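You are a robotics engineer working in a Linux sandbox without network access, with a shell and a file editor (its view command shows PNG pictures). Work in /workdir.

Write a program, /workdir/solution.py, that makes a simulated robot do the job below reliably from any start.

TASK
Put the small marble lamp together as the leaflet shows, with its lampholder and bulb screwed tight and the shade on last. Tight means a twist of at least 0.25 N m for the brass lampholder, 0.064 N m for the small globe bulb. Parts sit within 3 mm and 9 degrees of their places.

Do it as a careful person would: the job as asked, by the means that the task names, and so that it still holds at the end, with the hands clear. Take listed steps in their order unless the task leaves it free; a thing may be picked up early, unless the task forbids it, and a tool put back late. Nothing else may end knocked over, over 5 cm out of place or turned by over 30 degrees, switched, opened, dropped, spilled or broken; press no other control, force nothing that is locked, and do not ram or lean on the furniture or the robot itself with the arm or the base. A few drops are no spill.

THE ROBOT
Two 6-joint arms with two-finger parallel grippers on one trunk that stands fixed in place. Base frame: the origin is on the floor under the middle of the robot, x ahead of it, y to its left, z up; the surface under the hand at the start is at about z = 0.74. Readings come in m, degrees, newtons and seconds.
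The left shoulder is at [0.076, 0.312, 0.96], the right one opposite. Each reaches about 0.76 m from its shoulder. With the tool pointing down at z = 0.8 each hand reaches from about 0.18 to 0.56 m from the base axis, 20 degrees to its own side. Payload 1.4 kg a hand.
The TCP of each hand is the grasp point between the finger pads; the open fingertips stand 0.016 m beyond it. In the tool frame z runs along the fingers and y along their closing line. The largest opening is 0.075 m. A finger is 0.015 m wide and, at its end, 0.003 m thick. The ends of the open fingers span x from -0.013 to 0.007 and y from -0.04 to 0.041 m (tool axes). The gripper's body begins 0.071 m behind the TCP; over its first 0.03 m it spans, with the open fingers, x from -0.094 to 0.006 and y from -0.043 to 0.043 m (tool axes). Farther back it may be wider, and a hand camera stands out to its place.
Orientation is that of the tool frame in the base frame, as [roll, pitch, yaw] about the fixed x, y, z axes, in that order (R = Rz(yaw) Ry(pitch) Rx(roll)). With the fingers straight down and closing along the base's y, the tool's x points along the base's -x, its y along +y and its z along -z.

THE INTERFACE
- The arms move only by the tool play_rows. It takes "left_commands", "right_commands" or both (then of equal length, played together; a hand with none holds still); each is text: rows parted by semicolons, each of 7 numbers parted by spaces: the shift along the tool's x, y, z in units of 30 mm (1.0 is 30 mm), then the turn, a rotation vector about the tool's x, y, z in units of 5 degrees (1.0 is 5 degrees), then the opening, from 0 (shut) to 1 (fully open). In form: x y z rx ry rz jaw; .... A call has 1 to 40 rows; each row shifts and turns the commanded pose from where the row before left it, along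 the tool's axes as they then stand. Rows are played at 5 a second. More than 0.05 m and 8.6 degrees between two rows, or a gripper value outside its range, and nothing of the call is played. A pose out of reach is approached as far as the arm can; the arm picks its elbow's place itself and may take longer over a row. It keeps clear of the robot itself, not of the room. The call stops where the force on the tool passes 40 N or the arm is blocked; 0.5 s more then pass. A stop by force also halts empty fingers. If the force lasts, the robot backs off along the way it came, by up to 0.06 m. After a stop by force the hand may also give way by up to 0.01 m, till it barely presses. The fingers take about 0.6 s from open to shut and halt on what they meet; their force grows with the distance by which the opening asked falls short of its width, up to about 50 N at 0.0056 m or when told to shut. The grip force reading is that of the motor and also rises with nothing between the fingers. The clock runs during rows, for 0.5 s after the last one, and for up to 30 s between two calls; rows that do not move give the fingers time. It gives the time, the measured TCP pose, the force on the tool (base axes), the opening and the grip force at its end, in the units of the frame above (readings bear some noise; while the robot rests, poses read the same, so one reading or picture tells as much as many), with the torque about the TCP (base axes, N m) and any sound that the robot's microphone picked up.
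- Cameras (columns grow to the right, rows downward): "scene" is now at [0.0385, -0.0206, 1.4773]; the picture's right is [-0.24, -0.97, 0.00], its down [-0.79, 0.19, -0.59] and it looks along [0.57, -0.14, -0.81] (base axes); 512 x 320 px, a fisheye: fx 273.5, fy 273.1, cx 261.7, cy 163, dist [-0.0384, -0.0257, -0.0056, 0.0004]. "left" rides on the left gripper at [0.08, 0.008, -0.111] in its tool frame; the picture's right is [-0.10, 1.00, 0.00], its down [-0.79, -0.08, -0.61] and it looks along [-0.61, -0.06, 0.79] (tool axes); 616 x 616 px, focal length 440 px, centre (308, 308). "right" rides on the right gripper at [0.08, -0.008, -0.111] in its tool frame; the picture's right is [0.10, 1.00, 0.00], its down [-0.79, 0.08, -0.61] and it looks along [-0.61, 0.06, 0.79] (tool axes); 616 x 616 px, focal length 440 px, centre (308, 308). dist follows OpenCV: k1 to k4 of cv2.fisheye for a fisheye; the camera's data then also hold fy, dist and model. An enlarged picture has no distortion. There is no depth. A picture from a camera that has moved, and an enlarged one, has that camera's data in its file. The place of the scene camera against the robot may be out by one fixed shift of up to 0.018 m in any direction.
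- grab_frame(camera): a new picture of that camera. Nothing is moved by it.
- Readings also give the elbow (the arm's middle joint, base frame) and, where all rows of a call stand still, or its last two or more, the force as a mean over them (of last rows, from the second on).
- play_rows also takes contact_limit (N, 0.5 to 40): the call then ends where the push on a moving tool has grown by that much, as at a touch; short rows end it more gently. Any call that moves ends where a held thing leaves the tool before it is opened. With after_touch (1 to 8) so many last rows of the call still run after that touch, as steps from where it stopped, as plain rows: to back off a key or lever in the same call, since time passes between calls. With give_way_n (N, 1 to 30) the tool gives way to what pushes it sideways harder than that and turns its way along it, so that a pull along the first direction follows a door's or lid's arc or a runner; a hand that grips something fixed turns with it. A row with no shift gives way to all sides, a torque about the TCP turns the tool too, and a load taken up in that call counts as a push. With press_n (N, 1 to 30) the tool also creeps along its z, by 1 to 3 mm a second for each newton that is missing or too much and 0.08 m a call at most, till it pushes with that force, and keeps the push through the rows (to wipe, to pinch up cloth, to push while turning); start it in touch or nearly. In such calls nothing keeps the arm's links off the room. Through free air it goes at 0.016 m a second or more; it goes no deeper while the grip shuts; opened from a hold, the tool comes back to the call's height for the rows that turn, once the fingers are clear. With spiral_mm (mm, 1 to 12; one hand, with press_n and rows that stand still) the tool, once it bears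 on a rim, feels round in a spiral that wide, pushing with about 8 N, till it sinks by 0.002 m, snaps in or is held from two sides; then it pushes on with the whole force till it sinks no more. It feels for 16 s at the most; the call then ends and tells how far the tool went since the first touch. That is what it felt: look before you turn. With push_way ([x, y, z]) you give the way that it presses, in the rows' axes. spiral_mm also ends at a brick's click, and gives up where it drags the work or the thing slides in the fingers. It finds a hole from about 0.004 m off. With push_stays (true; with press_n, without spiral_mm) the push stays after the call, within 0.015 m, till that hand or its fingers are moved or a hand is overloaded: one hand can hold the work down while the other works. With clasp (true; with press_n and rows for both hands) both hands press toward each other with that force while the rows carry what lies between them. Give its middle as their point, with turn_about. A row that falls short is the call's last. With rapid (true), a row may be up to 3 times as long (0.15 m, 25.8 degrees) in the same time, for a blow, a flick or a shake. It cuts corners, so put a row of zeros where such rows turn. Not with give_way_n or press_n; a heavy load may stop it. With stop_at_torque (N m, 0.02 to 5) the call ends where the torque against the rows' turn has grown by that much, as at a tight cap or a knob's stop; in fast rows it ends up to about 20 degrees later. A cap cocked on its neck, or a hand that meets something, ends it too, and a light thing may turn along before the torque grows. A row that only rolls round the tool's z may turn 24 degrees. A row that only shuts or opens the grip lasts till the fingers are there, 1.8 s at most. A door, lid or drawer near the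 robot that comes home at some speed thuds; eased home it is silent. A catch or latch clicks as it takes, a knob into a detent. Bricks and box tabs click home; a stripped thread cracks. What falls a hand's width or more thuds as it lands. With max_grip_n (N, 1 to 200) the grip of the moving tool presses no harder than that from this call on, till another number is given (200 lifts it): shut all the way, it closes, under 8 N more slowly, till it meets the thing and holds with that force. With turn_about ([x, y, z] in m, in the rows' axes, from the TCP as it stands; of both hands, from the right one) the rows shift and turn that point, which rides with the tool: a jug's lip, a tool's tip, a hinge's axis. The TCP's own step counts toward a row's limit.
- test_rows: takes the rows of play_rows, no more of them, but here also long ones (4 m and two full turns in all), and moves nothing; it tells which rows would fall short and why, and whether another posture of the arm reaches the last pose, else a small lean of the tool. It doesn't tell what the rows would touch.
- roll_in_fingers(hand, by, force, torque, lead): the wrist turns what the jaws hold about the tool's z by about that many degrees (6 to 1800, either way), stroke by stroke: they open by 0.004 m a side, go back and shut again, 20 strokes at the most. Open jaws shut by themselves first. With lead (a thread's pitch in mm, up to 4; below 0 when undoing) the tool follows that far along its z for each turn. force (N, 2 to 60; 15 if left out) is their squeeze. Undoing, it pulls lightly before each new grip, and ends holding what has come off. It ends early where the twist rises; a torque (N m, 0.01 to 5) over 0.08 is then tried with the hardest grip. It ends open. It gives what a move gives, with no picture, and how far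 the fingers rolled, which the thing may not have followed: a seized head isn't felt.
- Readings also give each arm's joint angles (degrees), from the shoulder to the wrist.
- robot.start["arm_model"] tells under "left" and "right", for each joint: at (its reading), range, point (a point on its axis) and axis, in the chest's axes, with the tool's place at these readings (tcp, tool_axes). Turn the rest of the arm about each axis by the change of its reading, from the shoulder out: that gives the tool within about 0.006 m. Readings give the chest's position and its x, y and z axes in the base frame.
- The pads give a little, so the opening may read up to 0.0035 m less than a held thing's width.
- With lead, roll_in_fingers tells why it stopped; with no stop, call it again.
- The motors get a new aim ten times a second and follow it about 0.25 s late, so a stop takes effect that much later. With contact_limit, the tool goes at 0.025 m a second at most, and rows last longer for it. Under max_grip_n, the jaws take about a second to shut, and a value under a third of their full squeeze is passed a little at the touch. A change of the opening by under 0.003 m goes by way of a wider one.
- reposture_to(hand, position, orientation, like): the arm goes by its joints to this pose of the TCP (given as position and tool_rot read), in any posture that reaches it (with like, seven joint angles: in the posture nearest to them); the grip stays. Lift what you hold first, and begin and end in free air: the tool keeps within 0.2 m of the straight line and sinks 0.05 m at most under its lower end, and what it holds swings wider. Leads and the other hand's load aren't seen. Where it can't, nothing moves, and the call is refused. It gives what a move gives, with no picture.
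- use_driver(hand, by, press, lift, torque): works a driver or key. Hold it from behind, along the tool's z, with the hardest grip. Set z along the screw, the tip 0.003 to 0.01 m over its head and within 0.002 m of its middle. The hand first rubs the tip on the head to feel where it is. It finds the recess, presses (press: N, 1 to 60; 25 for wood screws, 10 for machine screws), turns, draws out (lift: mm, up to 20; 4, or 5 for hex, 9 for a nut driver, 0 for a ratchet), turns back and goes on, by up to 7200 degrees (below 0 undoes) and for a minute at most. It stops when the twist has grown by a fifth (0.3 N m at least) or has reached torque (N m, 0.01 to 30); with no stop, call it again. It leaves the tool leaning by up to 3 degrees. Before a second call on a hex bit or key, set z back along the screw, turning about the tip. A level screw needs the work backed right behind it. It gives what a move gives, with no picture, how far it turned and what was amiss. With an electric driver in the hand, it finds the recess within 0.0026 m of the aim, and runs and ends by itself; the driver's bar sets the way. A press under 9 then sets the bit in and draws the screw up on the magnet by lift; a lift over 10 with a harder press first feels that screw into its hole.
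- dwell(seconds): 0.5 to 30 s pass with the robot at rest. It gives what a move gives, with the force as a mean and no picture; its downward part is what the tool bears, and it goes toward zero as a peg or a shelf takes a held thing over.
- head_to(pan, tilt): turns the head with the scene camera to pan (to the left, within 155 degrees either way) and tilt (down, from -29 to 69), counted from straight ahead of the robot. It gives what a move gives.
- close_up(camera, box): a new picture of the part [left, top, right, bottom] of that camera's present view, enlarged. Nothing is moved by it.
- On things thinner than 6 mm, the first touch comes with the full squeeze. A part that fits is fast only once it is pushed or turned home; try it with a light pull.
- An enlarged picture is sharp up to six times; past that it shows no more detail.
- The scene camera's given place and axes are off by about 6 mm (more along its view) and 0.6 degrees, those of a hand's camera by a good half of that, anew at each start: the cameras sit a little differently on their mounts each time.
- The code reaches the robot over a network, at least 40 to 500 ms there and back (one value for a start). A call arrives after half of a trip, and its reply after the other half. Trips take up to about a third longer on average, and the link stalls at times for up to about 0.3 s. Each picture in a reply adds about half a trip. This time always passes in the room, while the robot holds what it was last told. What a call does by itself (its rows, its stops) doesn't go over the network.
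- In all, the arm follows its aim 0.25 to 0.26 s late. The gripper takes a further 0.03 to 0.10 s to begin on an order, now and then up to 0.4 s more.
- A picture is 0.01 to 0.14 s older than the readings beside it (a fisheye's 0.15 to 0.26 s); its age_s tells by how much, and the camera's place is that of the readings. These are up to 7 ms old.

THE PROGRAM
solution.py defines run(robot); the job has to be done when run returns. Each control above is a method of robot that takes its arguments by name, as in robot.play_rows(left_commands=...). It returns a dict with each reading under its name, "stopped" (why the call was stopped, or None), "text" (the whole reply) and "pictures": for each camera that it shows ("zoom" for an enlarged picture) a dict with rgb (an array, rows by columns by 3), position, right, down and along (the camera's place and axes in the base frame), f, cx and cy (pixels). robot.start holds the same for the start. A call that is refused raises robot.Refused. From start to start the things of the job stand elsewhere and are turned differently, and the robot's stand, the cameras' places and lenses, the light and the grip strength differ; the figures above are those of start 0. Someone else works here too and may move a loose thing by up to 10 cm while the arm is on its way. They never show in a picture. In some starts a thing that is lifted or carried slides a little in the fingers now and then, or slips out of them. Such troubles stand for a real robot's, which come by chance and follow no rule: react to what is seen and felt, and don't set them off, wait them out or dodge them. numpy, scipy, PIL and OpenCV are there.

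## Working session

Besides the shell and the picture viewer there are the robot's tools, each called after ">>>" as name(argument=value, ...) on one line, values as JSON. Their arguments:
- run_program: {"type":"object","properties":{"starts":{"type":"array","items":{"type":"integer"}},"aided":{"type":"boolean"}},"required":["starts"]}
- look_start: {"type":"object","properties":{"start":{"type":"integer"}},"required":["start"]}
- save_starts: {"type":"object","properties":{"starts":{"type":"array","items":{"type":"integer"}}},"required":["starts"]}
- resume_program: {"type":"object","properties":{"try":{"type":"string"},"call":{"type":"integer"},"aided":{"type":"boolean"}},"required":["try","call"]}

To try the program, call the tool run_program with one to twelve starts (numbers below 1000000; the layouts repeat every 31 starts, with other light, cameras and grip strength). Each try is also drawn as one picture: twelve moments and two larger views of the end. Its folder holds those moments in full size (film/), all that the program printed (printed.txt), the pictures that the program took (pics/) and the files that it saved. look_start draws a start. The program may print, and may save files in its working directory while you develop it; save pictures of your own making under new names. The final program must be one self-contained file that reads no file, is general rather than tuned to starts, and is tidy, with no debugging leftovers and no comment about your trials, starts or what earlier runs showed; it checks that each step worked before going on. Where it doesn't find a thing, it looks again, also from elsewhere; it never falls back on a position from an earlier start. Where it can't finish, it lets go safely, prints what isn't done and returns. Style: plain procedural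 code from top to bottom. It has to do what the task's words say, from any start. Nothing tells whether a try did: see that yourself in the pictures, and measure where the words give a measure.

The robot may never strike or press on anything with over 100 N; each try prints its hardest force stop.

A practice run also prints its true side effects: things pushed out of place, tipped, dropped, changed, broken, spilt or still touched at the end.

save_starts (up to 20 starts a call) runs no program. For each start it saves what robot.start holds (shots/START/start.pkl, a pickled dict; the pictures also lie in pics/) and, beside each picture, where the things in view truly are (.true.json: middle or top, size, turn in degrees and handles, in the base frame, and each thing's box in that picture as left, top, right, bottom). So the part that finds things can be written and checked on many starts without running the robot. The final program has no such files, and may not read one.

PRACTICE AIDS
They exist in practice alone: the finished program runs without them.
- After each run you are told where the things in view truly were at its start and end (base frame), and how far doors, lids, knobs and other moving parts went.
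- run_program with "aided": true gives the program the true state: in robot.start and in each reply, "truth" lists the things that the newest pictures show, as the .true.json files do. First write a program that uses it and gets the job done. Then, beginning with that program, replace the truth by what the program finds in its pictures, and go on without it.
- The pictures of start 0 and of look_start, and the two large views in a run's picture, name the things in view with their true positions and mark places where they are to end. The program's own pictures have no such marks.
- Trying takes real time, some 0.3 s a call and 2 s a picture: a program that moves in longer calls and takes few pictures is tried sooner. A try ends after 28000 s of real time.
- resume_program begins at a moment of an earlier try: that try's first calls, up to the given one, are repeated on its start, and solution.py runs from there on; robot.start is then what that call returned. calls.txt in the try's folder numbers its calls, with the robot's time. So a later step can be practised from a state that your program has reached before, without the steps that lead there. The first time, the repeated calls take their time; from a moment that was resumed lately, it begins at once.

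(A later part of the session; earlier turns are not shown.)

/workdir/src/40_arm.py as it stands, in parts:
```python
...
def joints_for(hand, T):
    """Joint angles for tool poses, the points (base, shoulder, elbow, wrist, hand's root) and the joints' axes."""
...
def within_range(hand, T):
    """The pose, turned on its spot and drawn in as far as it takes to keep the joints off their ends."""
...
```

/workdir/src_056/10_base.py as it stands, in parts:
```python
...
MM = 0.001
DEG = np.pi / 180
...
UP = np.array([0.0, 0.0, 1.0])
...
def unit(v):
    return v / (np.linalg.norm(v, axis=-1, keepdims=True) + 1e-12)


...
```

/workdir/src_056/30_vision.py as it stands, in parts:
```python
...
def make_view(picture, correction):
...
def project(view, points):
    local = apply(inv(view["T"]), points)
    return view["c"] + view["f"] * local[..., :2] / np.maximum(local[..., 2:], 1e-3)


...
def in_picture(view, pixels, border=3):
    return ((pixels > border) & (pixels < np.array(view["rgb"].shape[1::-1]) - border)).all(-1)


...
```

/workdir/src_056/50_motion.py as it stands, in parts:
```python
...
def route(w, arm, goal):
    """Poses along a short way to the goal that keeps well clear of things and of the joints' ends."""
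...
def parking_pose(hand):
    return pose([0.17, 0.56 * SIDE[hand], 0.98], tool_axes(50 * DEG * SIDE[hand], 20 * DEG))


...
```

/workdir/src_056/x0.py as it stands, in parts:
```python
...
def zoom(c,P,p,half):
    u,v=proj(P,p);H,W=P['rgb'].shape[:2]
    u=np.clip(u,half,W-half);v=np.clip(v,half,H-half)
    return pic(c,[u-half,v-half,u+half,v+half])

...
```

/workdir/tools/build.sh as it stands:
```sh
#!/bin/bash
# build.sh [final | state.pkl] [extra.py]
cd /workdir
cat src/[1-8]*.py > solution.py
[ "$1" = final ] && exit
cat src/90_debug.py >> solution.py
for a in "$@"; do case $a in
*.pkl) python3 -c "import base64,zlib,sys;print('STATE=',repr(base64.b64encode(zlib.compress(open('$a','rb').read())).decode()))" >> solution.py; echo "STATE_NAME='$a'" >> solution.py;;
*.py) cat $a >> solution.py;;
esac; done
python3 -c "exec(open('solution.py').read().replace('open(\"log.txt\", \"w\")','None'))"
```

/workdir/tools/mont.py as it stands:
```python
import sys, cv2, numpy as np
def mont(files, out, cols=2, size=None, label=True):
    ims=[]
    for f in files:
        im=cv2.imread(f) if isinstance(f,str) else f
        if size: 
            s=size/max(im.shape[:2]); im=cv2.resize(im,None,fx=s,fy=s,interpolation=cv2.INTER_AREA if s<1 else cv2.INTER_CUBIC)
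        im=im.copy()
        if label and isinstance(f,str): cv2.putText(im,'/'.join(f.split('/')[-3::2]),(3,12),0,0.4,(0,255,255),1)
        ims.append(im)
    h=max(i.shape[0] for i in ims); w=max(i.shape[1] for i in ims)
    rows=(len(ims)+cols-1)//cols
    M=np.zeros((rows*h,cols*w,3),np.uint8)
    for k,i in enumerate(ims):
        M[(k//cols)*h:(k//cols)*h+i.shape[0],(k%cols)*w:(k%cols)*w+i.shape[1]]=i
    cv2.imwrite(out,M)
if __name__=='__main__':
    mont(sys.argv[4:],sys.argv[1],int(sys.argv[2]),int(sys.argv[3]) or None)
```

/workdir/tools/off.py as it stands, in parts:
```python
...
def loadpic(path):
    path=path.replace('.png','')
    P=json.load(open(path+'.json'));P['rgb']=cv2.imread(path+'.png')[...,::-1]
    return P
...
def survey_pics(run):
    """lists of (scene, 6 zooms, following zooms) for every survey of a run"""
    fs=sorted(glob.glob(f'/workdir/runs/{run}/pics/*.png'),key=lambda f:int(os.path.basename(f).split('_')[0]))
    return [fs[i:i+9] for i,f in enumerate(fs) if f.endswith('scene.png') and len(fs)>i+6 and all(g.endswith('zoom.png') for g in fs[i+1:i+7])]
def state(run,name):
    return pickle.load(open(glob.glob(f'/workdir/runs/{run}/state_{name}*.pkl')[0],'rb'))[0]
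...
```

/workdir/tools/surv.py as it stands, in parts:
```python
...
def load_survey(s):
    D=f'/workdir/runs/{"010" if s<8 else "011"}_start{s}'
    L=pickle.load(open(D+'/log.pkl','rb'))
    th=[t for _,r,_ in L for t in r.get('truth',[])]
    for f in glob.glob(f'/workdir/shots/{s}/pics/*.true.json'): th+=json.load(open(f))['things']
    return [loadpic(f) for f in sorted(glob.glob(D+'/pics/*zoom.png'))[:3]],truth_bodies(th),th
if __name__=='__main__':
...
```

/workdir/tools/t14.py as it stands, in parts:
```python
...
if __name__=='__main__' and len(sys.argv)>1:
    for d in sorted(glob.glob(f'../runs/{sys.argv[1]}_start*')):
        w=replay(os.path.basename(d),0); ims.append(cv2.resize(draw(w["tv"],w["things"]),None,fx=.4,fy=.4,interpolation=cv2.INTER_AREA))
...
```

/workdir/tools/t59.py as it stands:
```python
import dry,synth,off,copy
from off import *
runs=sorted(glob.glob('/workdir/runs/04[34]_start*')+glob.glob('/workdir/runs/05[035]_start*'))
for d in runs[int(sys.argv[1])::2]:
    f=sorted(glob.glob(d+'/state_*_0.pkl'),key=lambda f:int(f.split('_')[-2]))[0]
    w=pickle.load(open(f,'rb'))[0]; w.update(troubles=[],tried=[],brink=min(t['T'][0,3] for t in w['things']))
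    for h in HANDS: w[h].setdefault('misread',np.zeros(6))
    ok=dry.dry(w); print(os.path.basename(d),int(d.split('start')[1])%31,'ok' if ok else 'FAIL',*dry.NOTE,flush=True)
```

```bash
cd /workdir/tools; export OMP_NUM_THREADS=1; (timeout 280 python3 dry.py "range(1300,1330)" > /tmp/d1.txt 2>&1 &); timeout 280 python3 t59.py > /tmp/d2.txt 2>&1; sleep 3; tail -4 /tmp/d1.txt | cut -c1-200; tail -4 /tmp/d2.txt | cut -c1-200; wc -l /tmp/d1.txt /tmp/d2.txt; cd ..; tools/build.sh final; awk 'length>120' solution.py; wc -l solution.py; python3 -m pyflakes solution.py 2>&1 | head; grep -n "#" solution.py | grep -v -- "-----" | cut -c1-150
```

```text
  File "/workdir/tools/t59.py", line 4, in <module>
    for d in runs[int(sys.argv[1])::2]:
                      ~~~~~~~~^^^
IndexError: list index out of range
  0 /tmp/d1.txt
  5 /tmp/d2.txt
  5 total
1882 solution.py
python3.13: No module named pyflakes
92:# Heights over the table: of the tray's ridges, the foot's plate and the rod's top; of each part's underside
93:# where it ends up, and where it first meets the lamp.
98:# The turn that leaves a part the same (degrees); its weight and the force to grip it with (newtons); how far it
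99:# tends to slide ahead between the fingers (millimetres) and to roll, pitch and swivel there (degrees).
110:# How to hold a part that rests at a certain tilt (millimetres, degrees). The hand stops to look at the hover
111:# height, then lays a point of the tool (pad) on a point of the part (spot), at one of the slants against the part.
132:# Length and pitch of the threads, and the twist (N m, beyond that of running free) at which they are left.
209:# Points on the foot's brass dot and on the shade's spokes, and on either side of them.
1053:SURE, LIKELY, FAINT = 0.5, 0.25, 0.12  # grades of likeness
1230:        w["brink"] = min(thing["T"][0, 3] for thing in w["things"])  # the table reaches at least this near
```

```bash
cd /workdir/tools; export OMP_NUM_THREADS=1; timeout 200 python3 t59.py 0 > /tmp/d2.txt 2>&1; while pgrep -f dry.py >/dev/null; do sleep 2; done; tail -3 /tmp/d1.txt | cut -c1-200; tail -3 /tmp/d2.txt | cut -c1-200; wc -l /tmp/d1.txt /tmp/d2.txt; python3 - <<'EOF'
exec(open('off.py').read())
w=state('056_start52','529')
for n in (530,531):
    for T in pickle.load(open(f'../runs/056_start52/aims_{n}.pkl','rb'))[-3:]:
        U=within_range('left',T); print((joints_for('left',T)[0]/DEG).round(),(joints_for('left',U)[0]/DEG).round(),((U-T)[:3,3]/MM).round(1))
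arm=w['left']; arm['read']=U; print(len(route(w,arm,parking_pose('left'))))
EOF
```

```text
1327 ok [ 0.46 -0.18] relay2 relay4
1328 ok [0.46 0.07]
1329 ok [0.46 0.02]
055_start279 0 ok
055_start49 18 ok relay4
055_start51 20 ok relay3 relay5
  30 /tmp/d1.txt
  29 /tmp/d2.txt
  59 total
[-41.  58.  25.  79.  10. -39.] [-41.  56.  28.  77.  10. -39.] [-1.1  1.  -0.7]
[-41.  62.  14.  86.  10. -39.] [-41.  55.  28.  78.  10. -39.] [-5.1  4.4 -3.5]
[-41.  61.  14.  87.  10. -39.] [-41.  53.  30.  79.  10. -39.] [-9.2  8.1 -6.8]
[-41.  61.  14.  80.  10. -39.] [-41.  54.  28.  73.  10. -39.] [-4.6  4.  -3.3]
41
```

```bash
cd /workdir; grep -vc " ok" /tmp/d1.txt /tmp/d2.txt; cp -r src src_057; cp solution.py solution_057.py; grep -c -E "DBG|pickle|open\(" solution.py; python3 -c "print([(s,s%31) for s in (424,403,405,407,409,411,413,415,417,429,431,433)])"
```

```text
/tmp/d1.txt:0
/tmp/d2.txt:0
4
[(424, 21), (403, 0), (405, 2), (407, 4), (409, 6), (411, 8), (413, 10), (415, 12), (417, 14), (429, 26), (431, 28), (433, 30)]
```

>>> run_program(starts=[424,403,405,407,409,411,413,415,417,429,431,433])

```text
start 424: the program ran to its end; ended at 960 s after 754 calls; force stops 0; side effects: none; picture: runs/057_start424/film.png
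truly, at the start (base frame, m): tall marble taper middle [0.355, 0.34, 0.77], turned 174.0 degrees; brass band middle [0.59, 0.315, 0.757], turned -90.0 degrees; brass band middle [0.59, 0.245, 0.757], turned -90.0 degrees; brass band middle [0.59, 0.175, 0.757], turned -90.0 degrees; green marble block middle [0.482, 0.188, 0.747], turned -153.0 degrees; green marble block middle [0.358, 0.068, 0.747], turned -98.0 degrees; flared marble block middle [0.374, -0.09, 0.765], turned 144.0 degrees; small linen lampshade middle [0.541, -0.241, 0.785], turned 24.0 degrees; small globe bulb middle [0.375, -0.397, 0.772], turned -44.0 degrees; marble lamp foot middle [0.505, -0.03, 0.835], turned -90.0 degrees
truly, at the end (base frame, m): tall marble taper middle [0.505, -0.03, 0.794], turned 90.0 degrees; brass band middle [0.505, -0.03, 0.826], turned -91.0 degrees; brass band middle [0.505, -0.03, 0.845], turned -90.0 degrees; brass band middle [0.505, -0.03, 0.864], turned -91.0 degrees; green marble block middle [0.505, -0.03, 0.836], turned -91.0 degrees; green marble block middle [0.506, -0.03, 0.855], turned -91.0 degrees; small linen lampshade middle [0.505, -0.029, 0.978], turned 32.0 degrees; brass lampholder middle [0.505, -0.03, 0.936], turned 13.0 degrees; small globe bulb middle [0.505, -0.03, 0.971], turned 61.0 degrees
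After 0 of 10 parts: the taper isn't where it should be.
The holder is tight: 0.42 N m, against 0.07 N m running free.
The bulb is tight: 0.31 N m, against 0.05 N m running free.
The lamp is put together.

start 403: the program ran to its end; ended at 865 s after 735 calls; force stops 0; side effects: none; picture: runs/057_start403/film.png
truly, at the start (base frame, m): tall marble taper middle [0.612, 0.143, 0.77], turned 130.0 degrees; brass band middle [0.54, 0.315, 0.757], turned -90.0 degrees; brass band middle [0.54, 0.245, 0.757], turned -90.0 degrees; brass band middle [0.54, 0.175, 0.757], turned -90.0 degrees; green marble block middle [0.684, 0.233, 0.747], turned 110.0 degrees; green marble block middle [0.332, 0.318, 0.747], turned -158.0 degrees; flared marble block middle [0.301, -0.144, 0.765], turned -124.0 degrees; small linen lampshade middle [0.532, -0.312, 0.785], turned -80.0 degrees; brass lampholder middle [0.553, -0.156, 0.759], turned 78.0 degrees; small globe bulb middle [0.351, -0.49, 0.772], turned 176.0 degrees
truly, at the end (base frame, m): tall marble taper middle [0.455, -0.03, 0.794], turned 89.0 degrees; brass band middle [0.455, -0.03, 0.864], turned 180.0 degrees; brass band middle [0.455, -0.03, 0.826], turned 179.0 degrees; brass band middle [0.455, -0.03, 0.845], turned 179.0 degrees; green marble block middle [0.455, -0.03, 0.855], turned 0.0 degrees; green marble block middle [0.455, -0.03, 0.836], turned 179.0 degrees; flared marble block middle [0.455, -0.03, 0.892], turned -90.0 degrees; small linen lampshade middle [0.455, -0.03, 0.978], turned 30.0 degrees; brass lampholder middle [0.455, -0.03, 0.936], turned 149.0 degrees; small globe bulb middle [0.455, -0.03, 0.971], turned -32.0 degrees
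The holder is tight: 0.54 N m, against 0.07 N m running free.
The bulb is tight: 0.33 N m, against 0.05 N m running free.
The lamp is put together.

start 405: the program ran to its end; ended at 1222 s after 719 calls; force stops 0; side effects: none; picture: runs/057_start405/film.png
truly, at the start (base frame, m): tall marble taper middle [0.481, 0.138, 0.77], turned 177.0 degrees; brass band middle [0.44, 0.415, 0.757], turned -90.0 degrees; brass band middle [0.44, 0.345, 0.757], turned -90.0 degrees; brass band middle [0.44, 0.275, 0.757], turned -90.0 degrees; green marble block middle [0.347, 0.279, 0.747], turned -68.0 degrees; flared marble block middle [0.281, -0.109, 0.765], turned -50.0 degrees; small linen lampshade middle [0.499, -0.316, 0.785], turned -65.0 degrees; brass lampholder middle [0.402, -0.098, 0.759], turned 101.0 degrees; small globe bulb middle [0.229, -0.225, 0.772], turned 150.0 degrees; marble lamp foot middle [0.355, 0.07, 0.835], turned -90.0 degrees; leaflet middle [0.661, 0.055, 0.873], turned -90.0 degrees
truly, at the end (base frame, m): tall marble taper middle [0.355, 0.07, 0.794], turned -180.0 degrees; brass band middle [0.355, 0.07, 0.826], turned 180.0 degrees; flared marble block middle [0.355, 0.07, 0.892], turned 0.0 degrees; small linen lampshade middle [0.356, 0.07, 0.978], turned 32.0 degrees; brass lampholder middle [0.355, 0.07, 0.936], turned 84.0 degrees; small globe bulb middle [0.355, 0.07, 0.971], turned -149.0 degrees
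The holder is tight: 0.50 N m, against 0.07 N m running free.
The bulb is tight: 0.33 N m, against 0.06 N m running free.
The lamp is put together.

start 407: the program ran to its end; ended at 942 s after 709 calls; force stops 0; side effects: none; picture: runs/057_start407/film.png
truly, at the start (base frame, m): tall marble taper middle [0.346, 0.06, 0.77], turned 69.0 degrees; brass band middle [0.44, 0.265, 0.757], turned -90.0 degrees; brass band middle [0.44, 0.195, 0.757], turned -90.0 degrees; brass band middle [0.44, 0.125, 0.757], turned -90.0 degrees; green marble block middle [0.328, 0.244, 0.747], turned -40.0 degrees; green marble block middle [0.303, 0.17, 0.747], turned -29.0 degrees; flared marble block middle [0.281, -0.31, 0.765], turned -69.0 degrees; small linen lampshade middle [0.434, -0.281, 0.785], turned -32.0 degrees; brass lampholder middle [0.263, -0.217, 0.759], turned 64.0 degrees; marble lamp foot middle [0.355, -0.08, 0.835], turned -90.0 degrees; leaflet middle [0.67, 0.019, 0.873], turned -87.0 degrees
truly, at the end (base frame, m): tall marble taper middle [0.355, -0.08, 0.794], turned 90.0 degrees; brass band middle [0.355, -0.08, 0.864], turned 179.0 degrees; green marble block middle [0.355, -0.081, 0.855], turned -1.0 degrees; flared marble block middle [0.355, -0.08, 0.892], turned 89.0 degrees; small linen lampshade middle [0.355, -0.08, 0.978], turned 30.0 degrees; brass lampholder middle [0.355, -0.08, 0.936], turned 22.0 degrees; small globe bulb middle [0.355, -0.08, 0.971], turned -12.0 degrees; model shelf middle [0.305, 0.905, 0.757], turned 0.0 degrees
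The holder is tight: 0.39 N m, against 0.07 N m running free.
The bulb is tight: 0.44 N m, against 0.04 N m running free.
The lamp is put together.

start 409: the program ran to its end; ended at 871 s after 712 calls; force stops 0; side effects: none; picture: runs/057_start409/film.png
truly, at the start (base frame, m): tall marble taper middle [0.312, 0.083, 0.77], turned -75.0 degrees; brass band middle [0.49, 0.215, 0.757], turned -90.0 degrees; brass band middle [0.49, 0.145, 0.757], turned -90.0 degrees; brass band middle [0.49, 0.075, 0.757], turned -90.0 degrees; green marble block middle [0.241, -0.13, 0.747], turned -14.0 degrees; green marble block middle [0.346, 0.297, 0.747], turned -91.0 degrees; flared marble block middle [0.285, -0.299, 0.765], turned -1.0 degrees; small linen lampshade middle [0.528, -0.433, 0.785], turned -56.0 degrees; brass lampholder middle [0.474, -0.249, 0.759], turned -109.0 degrees; small globe bulb middle [0.357, -0.376, 0.772], turned -104.0 degrees; marble lamp foot middle [0.405, -0.13, 0.835], turned -90.0 degrees; leaflet middle [0.701, -0.098, 0.873], turned -88.0 degrees
truly, at the end (base frame, m): tall marble taper middle [0.405, -0.13, 0.794], turned -91.0 degrees; brass band middle [0.405, -0.131, 0.864], turned 180.0 degrees; brass band middle [0.405, -0.13, 0.826], turned 179.0 degrees; brass band middle [0.405, -0.13, 0.845], turned 0.0 degrees; green marble block middle [0.405, -0.13, 0.836], turned 0.0 degrees; green marble block middle [0.404, -0.13, 0.855], turned 90.0 degrees; flared marble block middle [0.404, -0.13, 0.892], turned 0.0 degrees; small linen lampshade middle [0.404, -0.129, 0.978], turned 30.0 degrees; brass lampholder middle [0.405, -0.13, 0.936], turned -53.0 degrees; small globe bulb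 middle [0.405, -0.13, 0.971], turned -29.0 degrees; model shelf middle [0.355, 0.855, 0.757], turned 0.0 degrees
The holder is tight: 0.43 N m, against 0.07 N m running free.
The bulb is tight: 0.20 N m, against 0.05 N m running free.
The lamp is put together.

start 411: the program ran to its end; ended at 929 s after 741 calls; force stops 0; side effects: none; picture: runs/057_start411/film.png
truly, at the start (base frame, m): tall marble taper middle [0.329, 0.054, 0.77], turned -63.0 degrees; brass band middle [0.54, 0.315, 0.757], turned -90.0 degrees; brass band middle [0.54, 0.245, 0.757], turned -90.0 degrees; brass band middle [0.54, 0.175, 0.757], turned -90.0 degrees; green marble block middle [0.45, 0.119, 0.747], turned -141.0 degrees; green marble block middle [0.317, 0.16, 0.747], turned 4.0 degrees; flared marble block middle [0.489, -0.159, 0.765], turned 68.0 degrees; small linen lampshade middle [0.474, -0.317, 0.785], turned 40.0 degrees; brass lampholder middle [0.314, -0.201, 0.759], turned 89.0 degrees; small globe bulb middle [0.286, -0.413, 0.772], turned 170.0 degrees; marble lamp foot middle [0.455, -0.03, 0.835], turned -90.0 degrees
truly, at the end (base frame, m): tall marble taper middle [0.456, -0.03, 0.794], turned -91.0 degrees; brass band middle [0.455, -0.03, 0.845], turned -180.0 degrees; brass band middle [0.456, -0.03, 0.826], turned 179.0 degrees; brass band middle [0.455, -0.03, 0.864], turned 179.0 degrees; green marble block middle [0.455, -0.03, 0.836], turned -180.0 degrees; green marble block middle [0.455, -0.03, 0.855], turned 0.0 degrees; flared marble block middle [0.456, -0.03, 0.892], turned 179.0 degrees; small linen lampshade middle [0.456, -0.031, 0.978], turned 150.0 degrees; brass lampholder middle [0.455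, -0.03, 0.936], turned -142.0 degrees; small globe bulb middle [0.455, -0.03, 0.971], turned -24.0 degrees
The holder is tight: 0.49 N m, against 0.07 N m running free.
The bulb is tight: 0.29 N m, against 0.05 N m running free.
The lamp is put together.

start 413: the program ran to its end; ended at 1118 s after 861 calls; force stops 0; side effects: none; picture: runs/057_start413/film.png
truly, at the start (base frame, m): tall marble taper middle [0.264, 0.313, 0.77], turned -133.0 degrees; brass band middle [0.49, 0.315, 0.757], turned -90.0 degrees; brass band middle [0.49, 0.245, 0.757], turned -90.0 degrees; brass band middle [0.49, 0.175, 0.757], turned -90.0 degrees; green marble block middle [0.387, 0.22, 0.747], turned -102.0 degrees; green marble block middle [0.284, 0.229, 0.747], turned 97.0 degrees; flared marble block middle [0.273, 0.017, 0.765], turned 124.0 degrees; small linen lampshade middle [0.567, -0.385, 0.785], turned -165.0 degrees; brass lampholder middle [0.329, -0.188, 0.759], turned 41.0 degrees; small globe bulb middle [0.262, -0.102, 0.772], turned 48.0 degrees; marble lamp foot middle [0.405, -0.03, 0.835], turned -90.0 degrees
truly, at the end (base frame, m): tall marble taper middle [0.404, -0.03, 0.794], turned -1.0 degrees; brass band middle [0.405, -0.031, 0.826], turned 179.0 degrees; brass band middle [0.405, -0.031, 0.864], turned 179.0 degrees; green marble block middle [0.405, -0.03, 0.836], turned -90.0 degrees; green marble block middle [0.405, -0.031, 0.855], turned 89.0 degrees; flared marble block middle [0.405, -0.03, 0.892], turned 179.0 degrees; small linen lampshade middle [0.406, -0.029, 0.978], turned -89.0 degrees; brass lampholder middle [0.405, -0.03, 0.936], turned -8.0 degrees; small globe bulb middle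 [0.405, -0.03, 0.971], turned 15.0 degrees
After 2 of 10 parts: the left arm stopped: stopped in row 8 (left hand): the held thing left the tool; the commanded pose is now the measured one.
After 2 of 10 parts: the left arm stopped: stopped in row 3 (left hand): the held thing left the tool; the commanded pose is now the measured one.
After 6 of 10 parts: the flared isn't where it should be.
The holder is tight: 0.57 N m, against 0.07 N m running free.
The bulb is tight: 0.41 N m, against 0.05 N m running free.
The lamp is put together.

start 415: the program ran to its end; ended at 925 s after 775 calls; force stops 0; side effects: none; picture: runs/057_start415/film.png
truly, at the start (base frame, m): tall marble taper middle [0.256, 0.083, 0.77], turned -83.0 degrees; brass band middle [0.49, 0.265, 0.757], turned -90.0 degrees; brass band middle [0.49, 0.195, 0.757], turned -90.0 degrees; brass band middle [0.49, 0.125, 0.757], turned -90.0 degrees; green marble block middle [0.35, 0.353, 0.747], turned -151.0 degrees; green marble block middle [0.275, -0.015, 0.747], turned -143.0 degrees; flared marble block middle [0.592, -0.049, 0.765], turned -91.0 degrees; small linen lampshade middle [0.503, -0.418, 0.785], turned 44.0 degrees; brass lampholder middle [0.559, -0.152, 0.759], turned -43.0 degrees; small globe bulb middle [0.356, -0.336, 0.772], turned 99.0 degrees; marble lamp foot middle [0.405, -0.08, 0.835], turned -90.0 degrees
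truly, at the end (base frame, m): tall marble taper middle [0.405, -0.08, 0.794], turned -91.0 degrees; brass band middle [0.405, -0.08, 0.826], turned 179.0 degrees; brass band middle [0.405, -0.08, 0.864], turned 179.0 degrees; green marble block middle [0.405, -0.08, 0.836], turned 179.0 degrees; green marble block middle [0.405, -0.08, 0.855], turned -91.0 degrees; small linen lampshade middle [0.404, -0.079, 0.978], turned 151.0 degrees; brass lampholder middle [0.405, -0.08, 0.936], turned -52.0 degrees; small globe bulb middle [0.405, -0.08, 0.971], turned 156.0 degrees
After 7 of 10 parts: the holder isn't where it should be.
After 7 of 10 parts: the right arm stopped: stopped in row 1 (right hand): the held thing left the tool; the commanded pose is now the measured one.
The holder is tight: 0.41 N m, against 0.07 N m running free.
The bulb is tight: 0.52 N m, against 0.06 N m running free.
The lamp is put together.

start 417: the program ran to its end; ended at 1137 s after 729 calls; force stops 0; side effects: none; picture: runs/057_start417/film.png
truly, at the start (base frame, m): tall marble taper middle [0.357, 0.011, 0.77], turned 121.0 degrees; brass band middle [0.44, 0.215, 0.757], turned -90.0 degrees; brass band middle [0.44, 0.145, 0.757], turned -90.0 degrees; brass band middle [0.44, 0.075, 0.757], turned -90.0 degrees; green marble block middle [0.39, 0.315, 0.747], turned -39.0 degrees; green marble block middle [0.274, 0.116, 0.747], turned 88.0 degrees; flared marble block middle [0.47, -0.084, 0.765], turned 58.0 degrees; small linen lampshade middle [0.29, -0.342, 0.785], turned -107.0 degrees; brass lampholder middle [0.21, -0.183, 0.759], turned 132.0 degrees; small globe bulb middle [0.471, -0.468, 0.772], turned 138.0 degrees;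 marble lamp foot middle [0.355, -0.13, 0.835], turned -90.0 degrees; leaflet middle [0.656, 0.005, 0.873], turned -81.0 degrees
truly, at the end (base frame, m): tall marble taper middle [0.355, -0.131, 0.794], turned 0.0 degrees; brass band middle [0.355, -0.131, 0.826], turned 180.0 degrees; brass band middle [0.355, -0.13, 0.864], turned 180.0 degrees; green marble block middle [0.354, -0.131, 0.836], turned 180.0 degrees; flared marble block middle [0.355, -0.13, 0.892], turned 89.0 degrees; small linen lampshade middle [0.353, -0.131, 0.978], turned -89.0 degrees; brass lampholder middle [0.355, -0.13, 0.936], turned 119.0 degrees; small globe bulb middle [0.355, -0.13, 0.971], turned -60.0 degrees; model shelf middle [0.305, 0.855, 0.757], turned 0.0 degrees; model end panel middle [0.43, 0.837, 0.782], turned -180.0 degrees
After 7 of 10 parts: the holder isn't where it should be.
The holder is tight: 0.49 N m, against 0.07 N m running free.
The bulb is tight: 0.46 N m, against 0.06 N m running free.
The lamp is put together.

start 429: the program ran to its end; ended at 1119 s after 790 calls; force stops 0; side effects: none; picture: runs/057_start429/film.png
truly, at the start (base frame, m): tall marble taper middle [0.472, -0.062, 0.77], turned 88.0 degrees; brass band middle [0.44, 0.365, 0.757], turned -90.0 degrees; brass band middle [0.44, 0.295, 0.757], turned -90.0 degrees; brass band middle [0.44, 0.225, 0.757], turned -90.0 degrees; green marble block middle [0.329, 0.179, 0.747], turned -170.0 degrees; green marble block middle [0.52, 0.279, 0.747], turned 64.0 degrees; flared marble block middle [0.374, -0.141, 0.765], turned -111.0 degrees; small linen lampshade middle [0.29, -0.449, 0.785], turned 94.0 degrees; brass lampholder middle [0.2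, 0.07, 0.759], turned 178.0 degrees; small globe bulb middle [0.192, -0.305, 0.772], turned -111.0 degrees; marble lamp foot middle [0.355, 0.02, 0.835], turned -90.0 degrees; leaflet middle [0.7, 0.04, 0.873], turned -94.0 degrees
truly, at the end (base frame, m): tall marble taper middle [0.355, 0.02, 0.794], turned 89.0 degrees; flared marble block middle [0.355, 0.02, 0.892], turned -180.0 degrees; small linen lampshade middle [0.354, 0.019, 0.978], turned -88.0 degrees; brass lampholder middle [0.355, 0.02, 0.936], turned 125.0 degrees; small globe bulb middle [0.355, 0.02, 0.971], turned -157.0 degrees
The holder is tight: 0.48 N m, against 0.06 N m running free.
The bulb is tight: 0.30 N m, against 0.05 N m running free.
The lamp is put together.

start 431: the program ran to its end; ended at 1151 s after 901 calls; force stops 0; side effects: none; picture: runs/057_start431/film.png
truly, at the start (base frame, m): tall marble taper middle [0.387, 0.384, 0.77], turned 132.0 degrees; brass band middle [0.59, 0.315, 0.757], turned -90.0 degrees; brass band middle [0.59, 0.245, 0.757], turned -90.0 degrees; brass band middle [0.59, 0.175, 0.757], turned -90.0 degrees; green marble block middle [0.462, 0.136, 0.747], turned 0.0 degrees; green marble block middle [0.625, -0.054, 0.747], turned 85.0 degrees; flared marble block middle [0.51, -0.171, 0.765], turned -65.0 degrees; small linen lampshade middle [0.6, -0.386, 0.785], turned 25.0 degrees; brass lampholder middle [0.353, -0.2, 0.759], turned 97.0 degrees; small globe bulb middle [0.342, -0.347, 0.772], turned -166.0 degrees; marble lamp foot middle [0.505, -0.03, 0.835], turned -90.0 degrees
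truly, at the end (base frame, m): tall marble taper middle [0.506, -0.03, 0.794], turned 90.0 degrees; brass band middle [0.506, -0.031, 0.845], turned -90.0 degrees; brass band middle [0.505, -0.03, 0.826], turned -90.0 degrees; brass band middle [0.506, -0.03, 0.864], turned -90.0 degrees; green marble block middle [0.506, -0.03, 0.836], turned 90.0 degrees; green marble block middle [0.506, -0.03, 0.855], turned 90.0 degrees; small linen lampshade middle [0.506, -0.028, 0.978], turned 34.0 degrees; brass lampholder middle [0.505, -0.03, 0.936], turned -157.0 degrees; small globe bulb middle [0.505, -0.03, 0.971], turned -30.0 degrees
After 1 of 10 parts: the band isn't where it should be.
After 4 of 10 parts: the green isn't between the fingers as meant.
After 4 of 10 parts: the green isn't between the fingers as meant.
After 4 of 10 parts: the green isn't between the fingers as meant.
The holder is tight: 0.47 N m, against 0.08 N m running free.
The bulb is tight: 0.32 N m, against 0.06 N m running free.
The lamp is put together.

start 433: the program ran to its end; ended at 996 s after 719 calls; force stops 0; side effects: none; picture: runs/057_start433/film.png
truly, at the start (base frame, m): tall marble taper middle [0.439, 0.152, 0.77], turned 41.0 degrees; brass band middle [0.54, 0.215, 0.757], turned -90.0 degrees; brass band middle [0.54, 0.145, 0.757], turned -90.0 degrees; brass band middle [0.54, 0.075, 0.757], turned -90.0 degrees; green marble block middle [0.514, 0.001, 0.747], turned 130.0 degrees; green marble block middle [0.397, -0.008, 0.747], turned 168.0 degrees; flared marble block middle [0.521, -0.238, 0.765], turned 5.0 degrees; small linen lampshade middle [0.34, -0.393, 0.785], turned -46.0 degrees; brass lampholder middle [0.303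, -0.156, 0.759], turned -139.0 degrees; small globe bulb middle [0.484, -0.486, 0.772], turned 2.0 degrees; marble lamp foot middle [0.455, -0.13, 0.835], turned -90.0 degrees
truly, at the end (base frame, m): tall marble taper middle [0.455, -0.13, 0.794], turned 90.0 degrees; brass band middle [0.455, -0.13, 0.864], turned 180.0 degrees; brass band middle [0.455, -0.13, 0.845], turned 180.0 degrees; brass band middle [0.455, -0.13, 0.826], turned 0.0 degrees; green marble block middle [0.455, -0.13, 0.855], turned -180.0 degrees; green marble block middle [0.455, -0.13, 0.836], turned -90.0 degrees; small linen lampshade middle [0.456, -0.129, 0.978], turned 32.0 degrees; brass lampholder middle [0.455, -0.13, 0.936], turned -138.0 degrees; small globe bulb middle [0.455, -0.13, 0.971], turned 16.0 degrees; model shelf middle [0.405, 0.855, 0.757], turned 0.0 degrees
The holder is tight: 0.58 N m, against 0.07 N m running free.
The bulb is tight: 0.30 N m, against 0.06 N m running free.
The lamp is put together.
```

```bash
cd /workdir; grep -n -E "DBG|pickle|open\(" solution.py | cut -c1-120; ls runs/057_start429 runs/057_start429/film; head -3 runs/057_start413/calls.txt; grep -h -i -E "thud|crack|stop" runs/057_*/calls.txt | cut -c1-160 | head; python3 - <<'EOF'
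import cv2,glob,numpy as np
im=cv2.imread('runs/057_start429/film.png'); print(im.shape)
EOF
```

```text
479:def in_the_open(view, screens):
520:    inside = (silhouette(view, [body]) > 0) & in_the_open(view, screens)
526:    free, inside = in_the_open(view, screens), silhouette(view, [body])
579:    colour = colours[COLOUR[kind]] & in_the_open(view, known)
runs/057_start429:
calls.txt
film
film.png
pics
printed.txt
solution.py

runs/057_start429/film:
00_0s.png
01_43s.png
02_88s.png
03_128s.png
04_188s.png
05_271s.png
06_373s.png
07_513s.png
08_705s.png
09_831s.png
10_974s.png
11_1119s.png
1 1.2 s head_to
2 7.7 s play_rows
3 16.4 s play_rows
(1000, 1280, 3)
```

View /workdir/runs/057_start429/film.png

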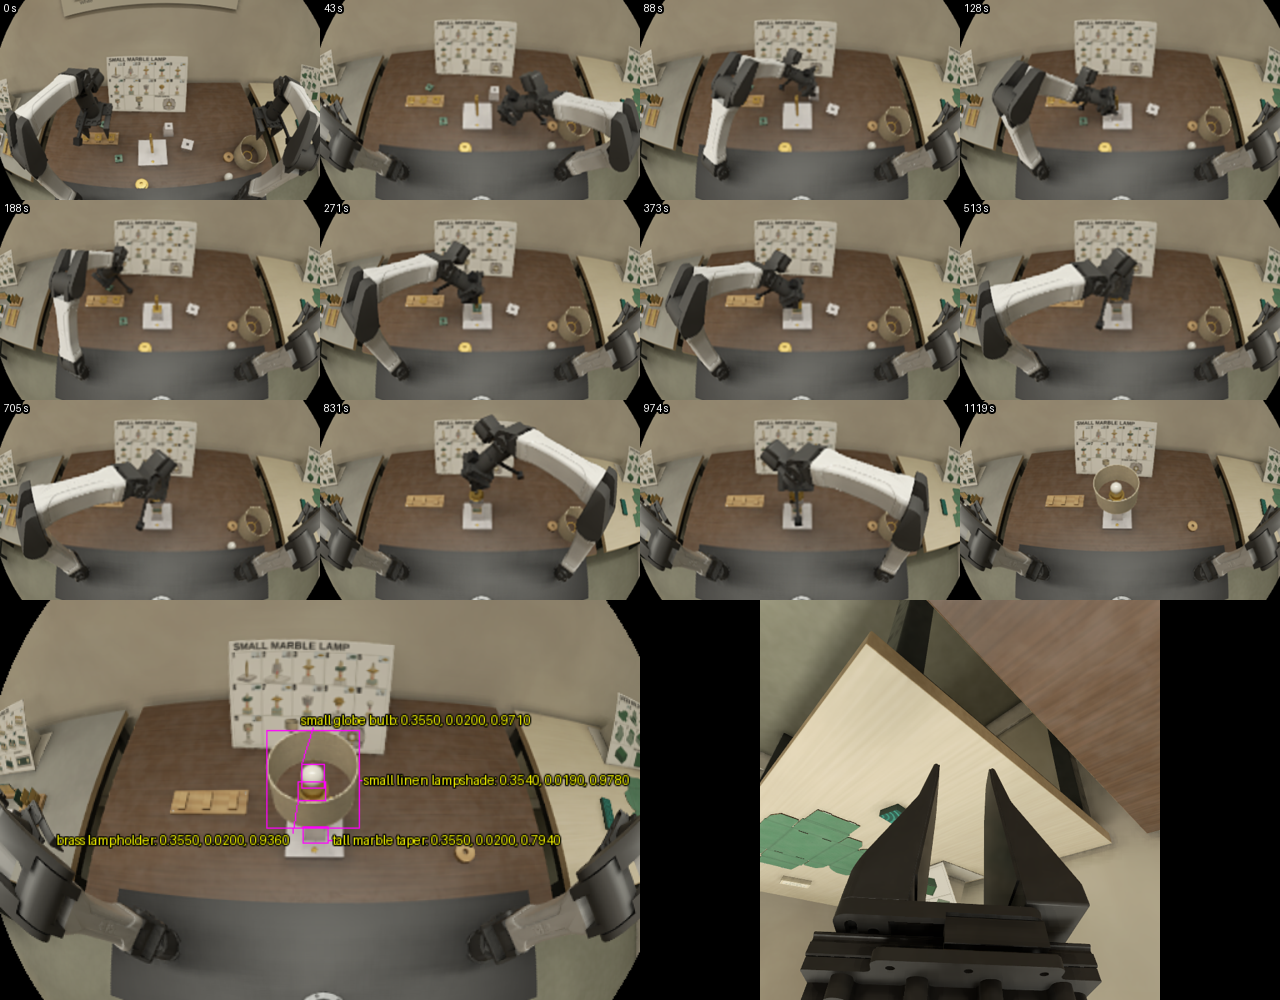

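```bash
cd /workdir/tools; export OMP_NUM_THREADS=1; cat > ends.py <<'EOF'
exec(open('off.py').read())
FOOT=dict(eval(sys.argv[2]))
tiles=[]
for d in sorted(glob.glob(f'../runs/{sys.argv[1]}_start*')):
    s=int(d.split('start')[1]); p=np.r_[FOOT[s],0.87]
    end=cv2.imread(sorted(glob.glob(d+'/film/*.png'))[-1]); h,wd=end.shape[:2]
    end=cv2.resize(end[int(.2*h):int(.78*h),int(.14*wd):int(.88*wd)],(380,200),interpolation=cv2.INTER_AREA)
    fs=sorted([f for f in glob.glob(d+'/pics/*.png') if f.endswith(('left.png','right.png'))],key=lambda f:int(os.path.basename(f).split('_')[0]))[-7:]
    best=None
    for f in fs:
        v=make_view(loadpic(f),np.eye(4)); px=project(v,np.array([p-UP*.06,p+UP*.04]))
        sc=-abs(unit(v['T'][:3,3]-p)[2])+in_picture(v,px,30).sum()
        if best is None or sc>best[0]: best=sc,f,px.mean(0).clip(0,616)
    im=np.pad(cv2.imread(best[1]),((200,200),(200,200),(0,0))); u,vv=best[2].astype(int)+200
    t=np.hstack([end,cv2.resize(im[vv-130:vv+130,u-98:u+98],(150,200),interpolation=cv2.INTER_AREA)])
    cv2.putText(t,str(s),(4,16),0,.55,(0,255,255),2); tiles.append(t)
cv2.imwrite('../v/ends.png',np.vstack([np.hstack(tiles[i:i+3]) for i in range(0,12,3)]))
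EOF
python3 ends.py 057 "{424:(.505,-.03),403:(.455,-.03),405:(.355,.07),407:(.355,-.08),409:(.405,-.13),411:(.455,-.03),413:(.405,-.03),415:(.405,-.08),417:(.355,-.13),429:(.355,.02),431:(.505,-.03),433:(.455,-.13)}"
```

```text
(no output)
```

View /workdir/v/ends.png

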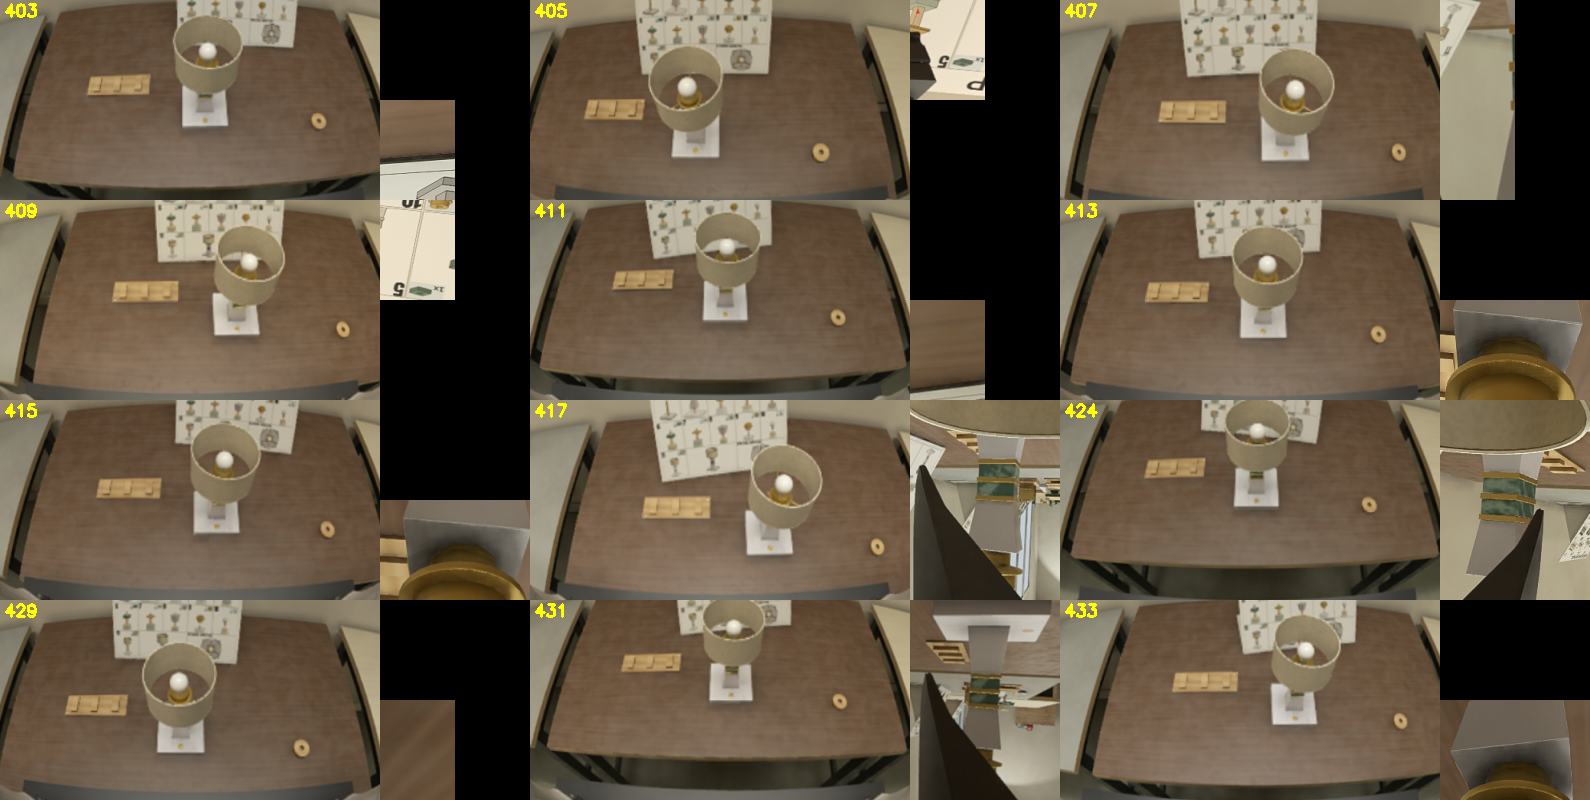

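```bash
cd /workdir/tools; export OMP_NUM_THREADS=1; cat > ends.py <<'EOF'
exec(open('off.py').read())
FOOT=dict(eval(sys.argv[2]))
tiles=[]
for d in sorted(glob.glob(f'../runs/{sys.argv[1]}_start*')):
    s=int(d.split('start')[1]); p=np.r_[FOOT[s],0.86]
    end=cv2.imread(sorted(glob.glob(d+'/film/*.png'))[-1]); h,wd=end.shape[:2]
    end=cv2.resize(end[int(.2*h):int(.78*h),int(.14*wd):int(.88*wd)],(380,200),interpolation=cv2.INTER_AREA)
    fs=sorted(glob.glob(d+'/pics/*zoom.png'),key=lambda f:int(os.path.basename(f).split('_')[0]))[-16:]
    best=None
    for f in fs:
        P=loadpic(f); v=make_view(P,np.eye(4)); u,vv=project(v,p); r=0.05*v['f']/np.linalg.norm(v['T'][:3,3]-p); k=100/r
        im=cv2.warpAffine(np.ascontiguousarray(P['rgb'][...,::-1]),np.array([[k,0,75-k*u],[0,k,80-k*vv]]),(150,200))
        g=im.astype(int); sc=((g[...,1]>g[...,2]+3)&(g[...,1]<120))[60:170,20:130].sum()
        if best is None or sc>best[0]: best=sc,im
    t=np.hstack([end,(255*(best[1]/255.)**.7).astype(np.uint8)])
    cv2.putText(t,str(s),(4,16),0,.55,(0,255,255),2); tiles.append(t)
cv2.imwrite('../v/ends.png',np.vstack([np.hstack(tiles[i:i+3]) for i in range(0,12,3)]))
EOF
python3 ends.py 057 "{424:(.505,-.03),403:(.455,-.03),405:(.355,.07),407:(.355,-.08),409:(.405,-.13),411:(.455,-.03),413:(.405,-.03),415:(.405,-.08),417:(.355,-.13),429:(.355,.02),431:(.505,-.03),433:(.455,-.13)}"; cmp ../solution.py ../solution_057.py && echo same
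```

```text
same
```

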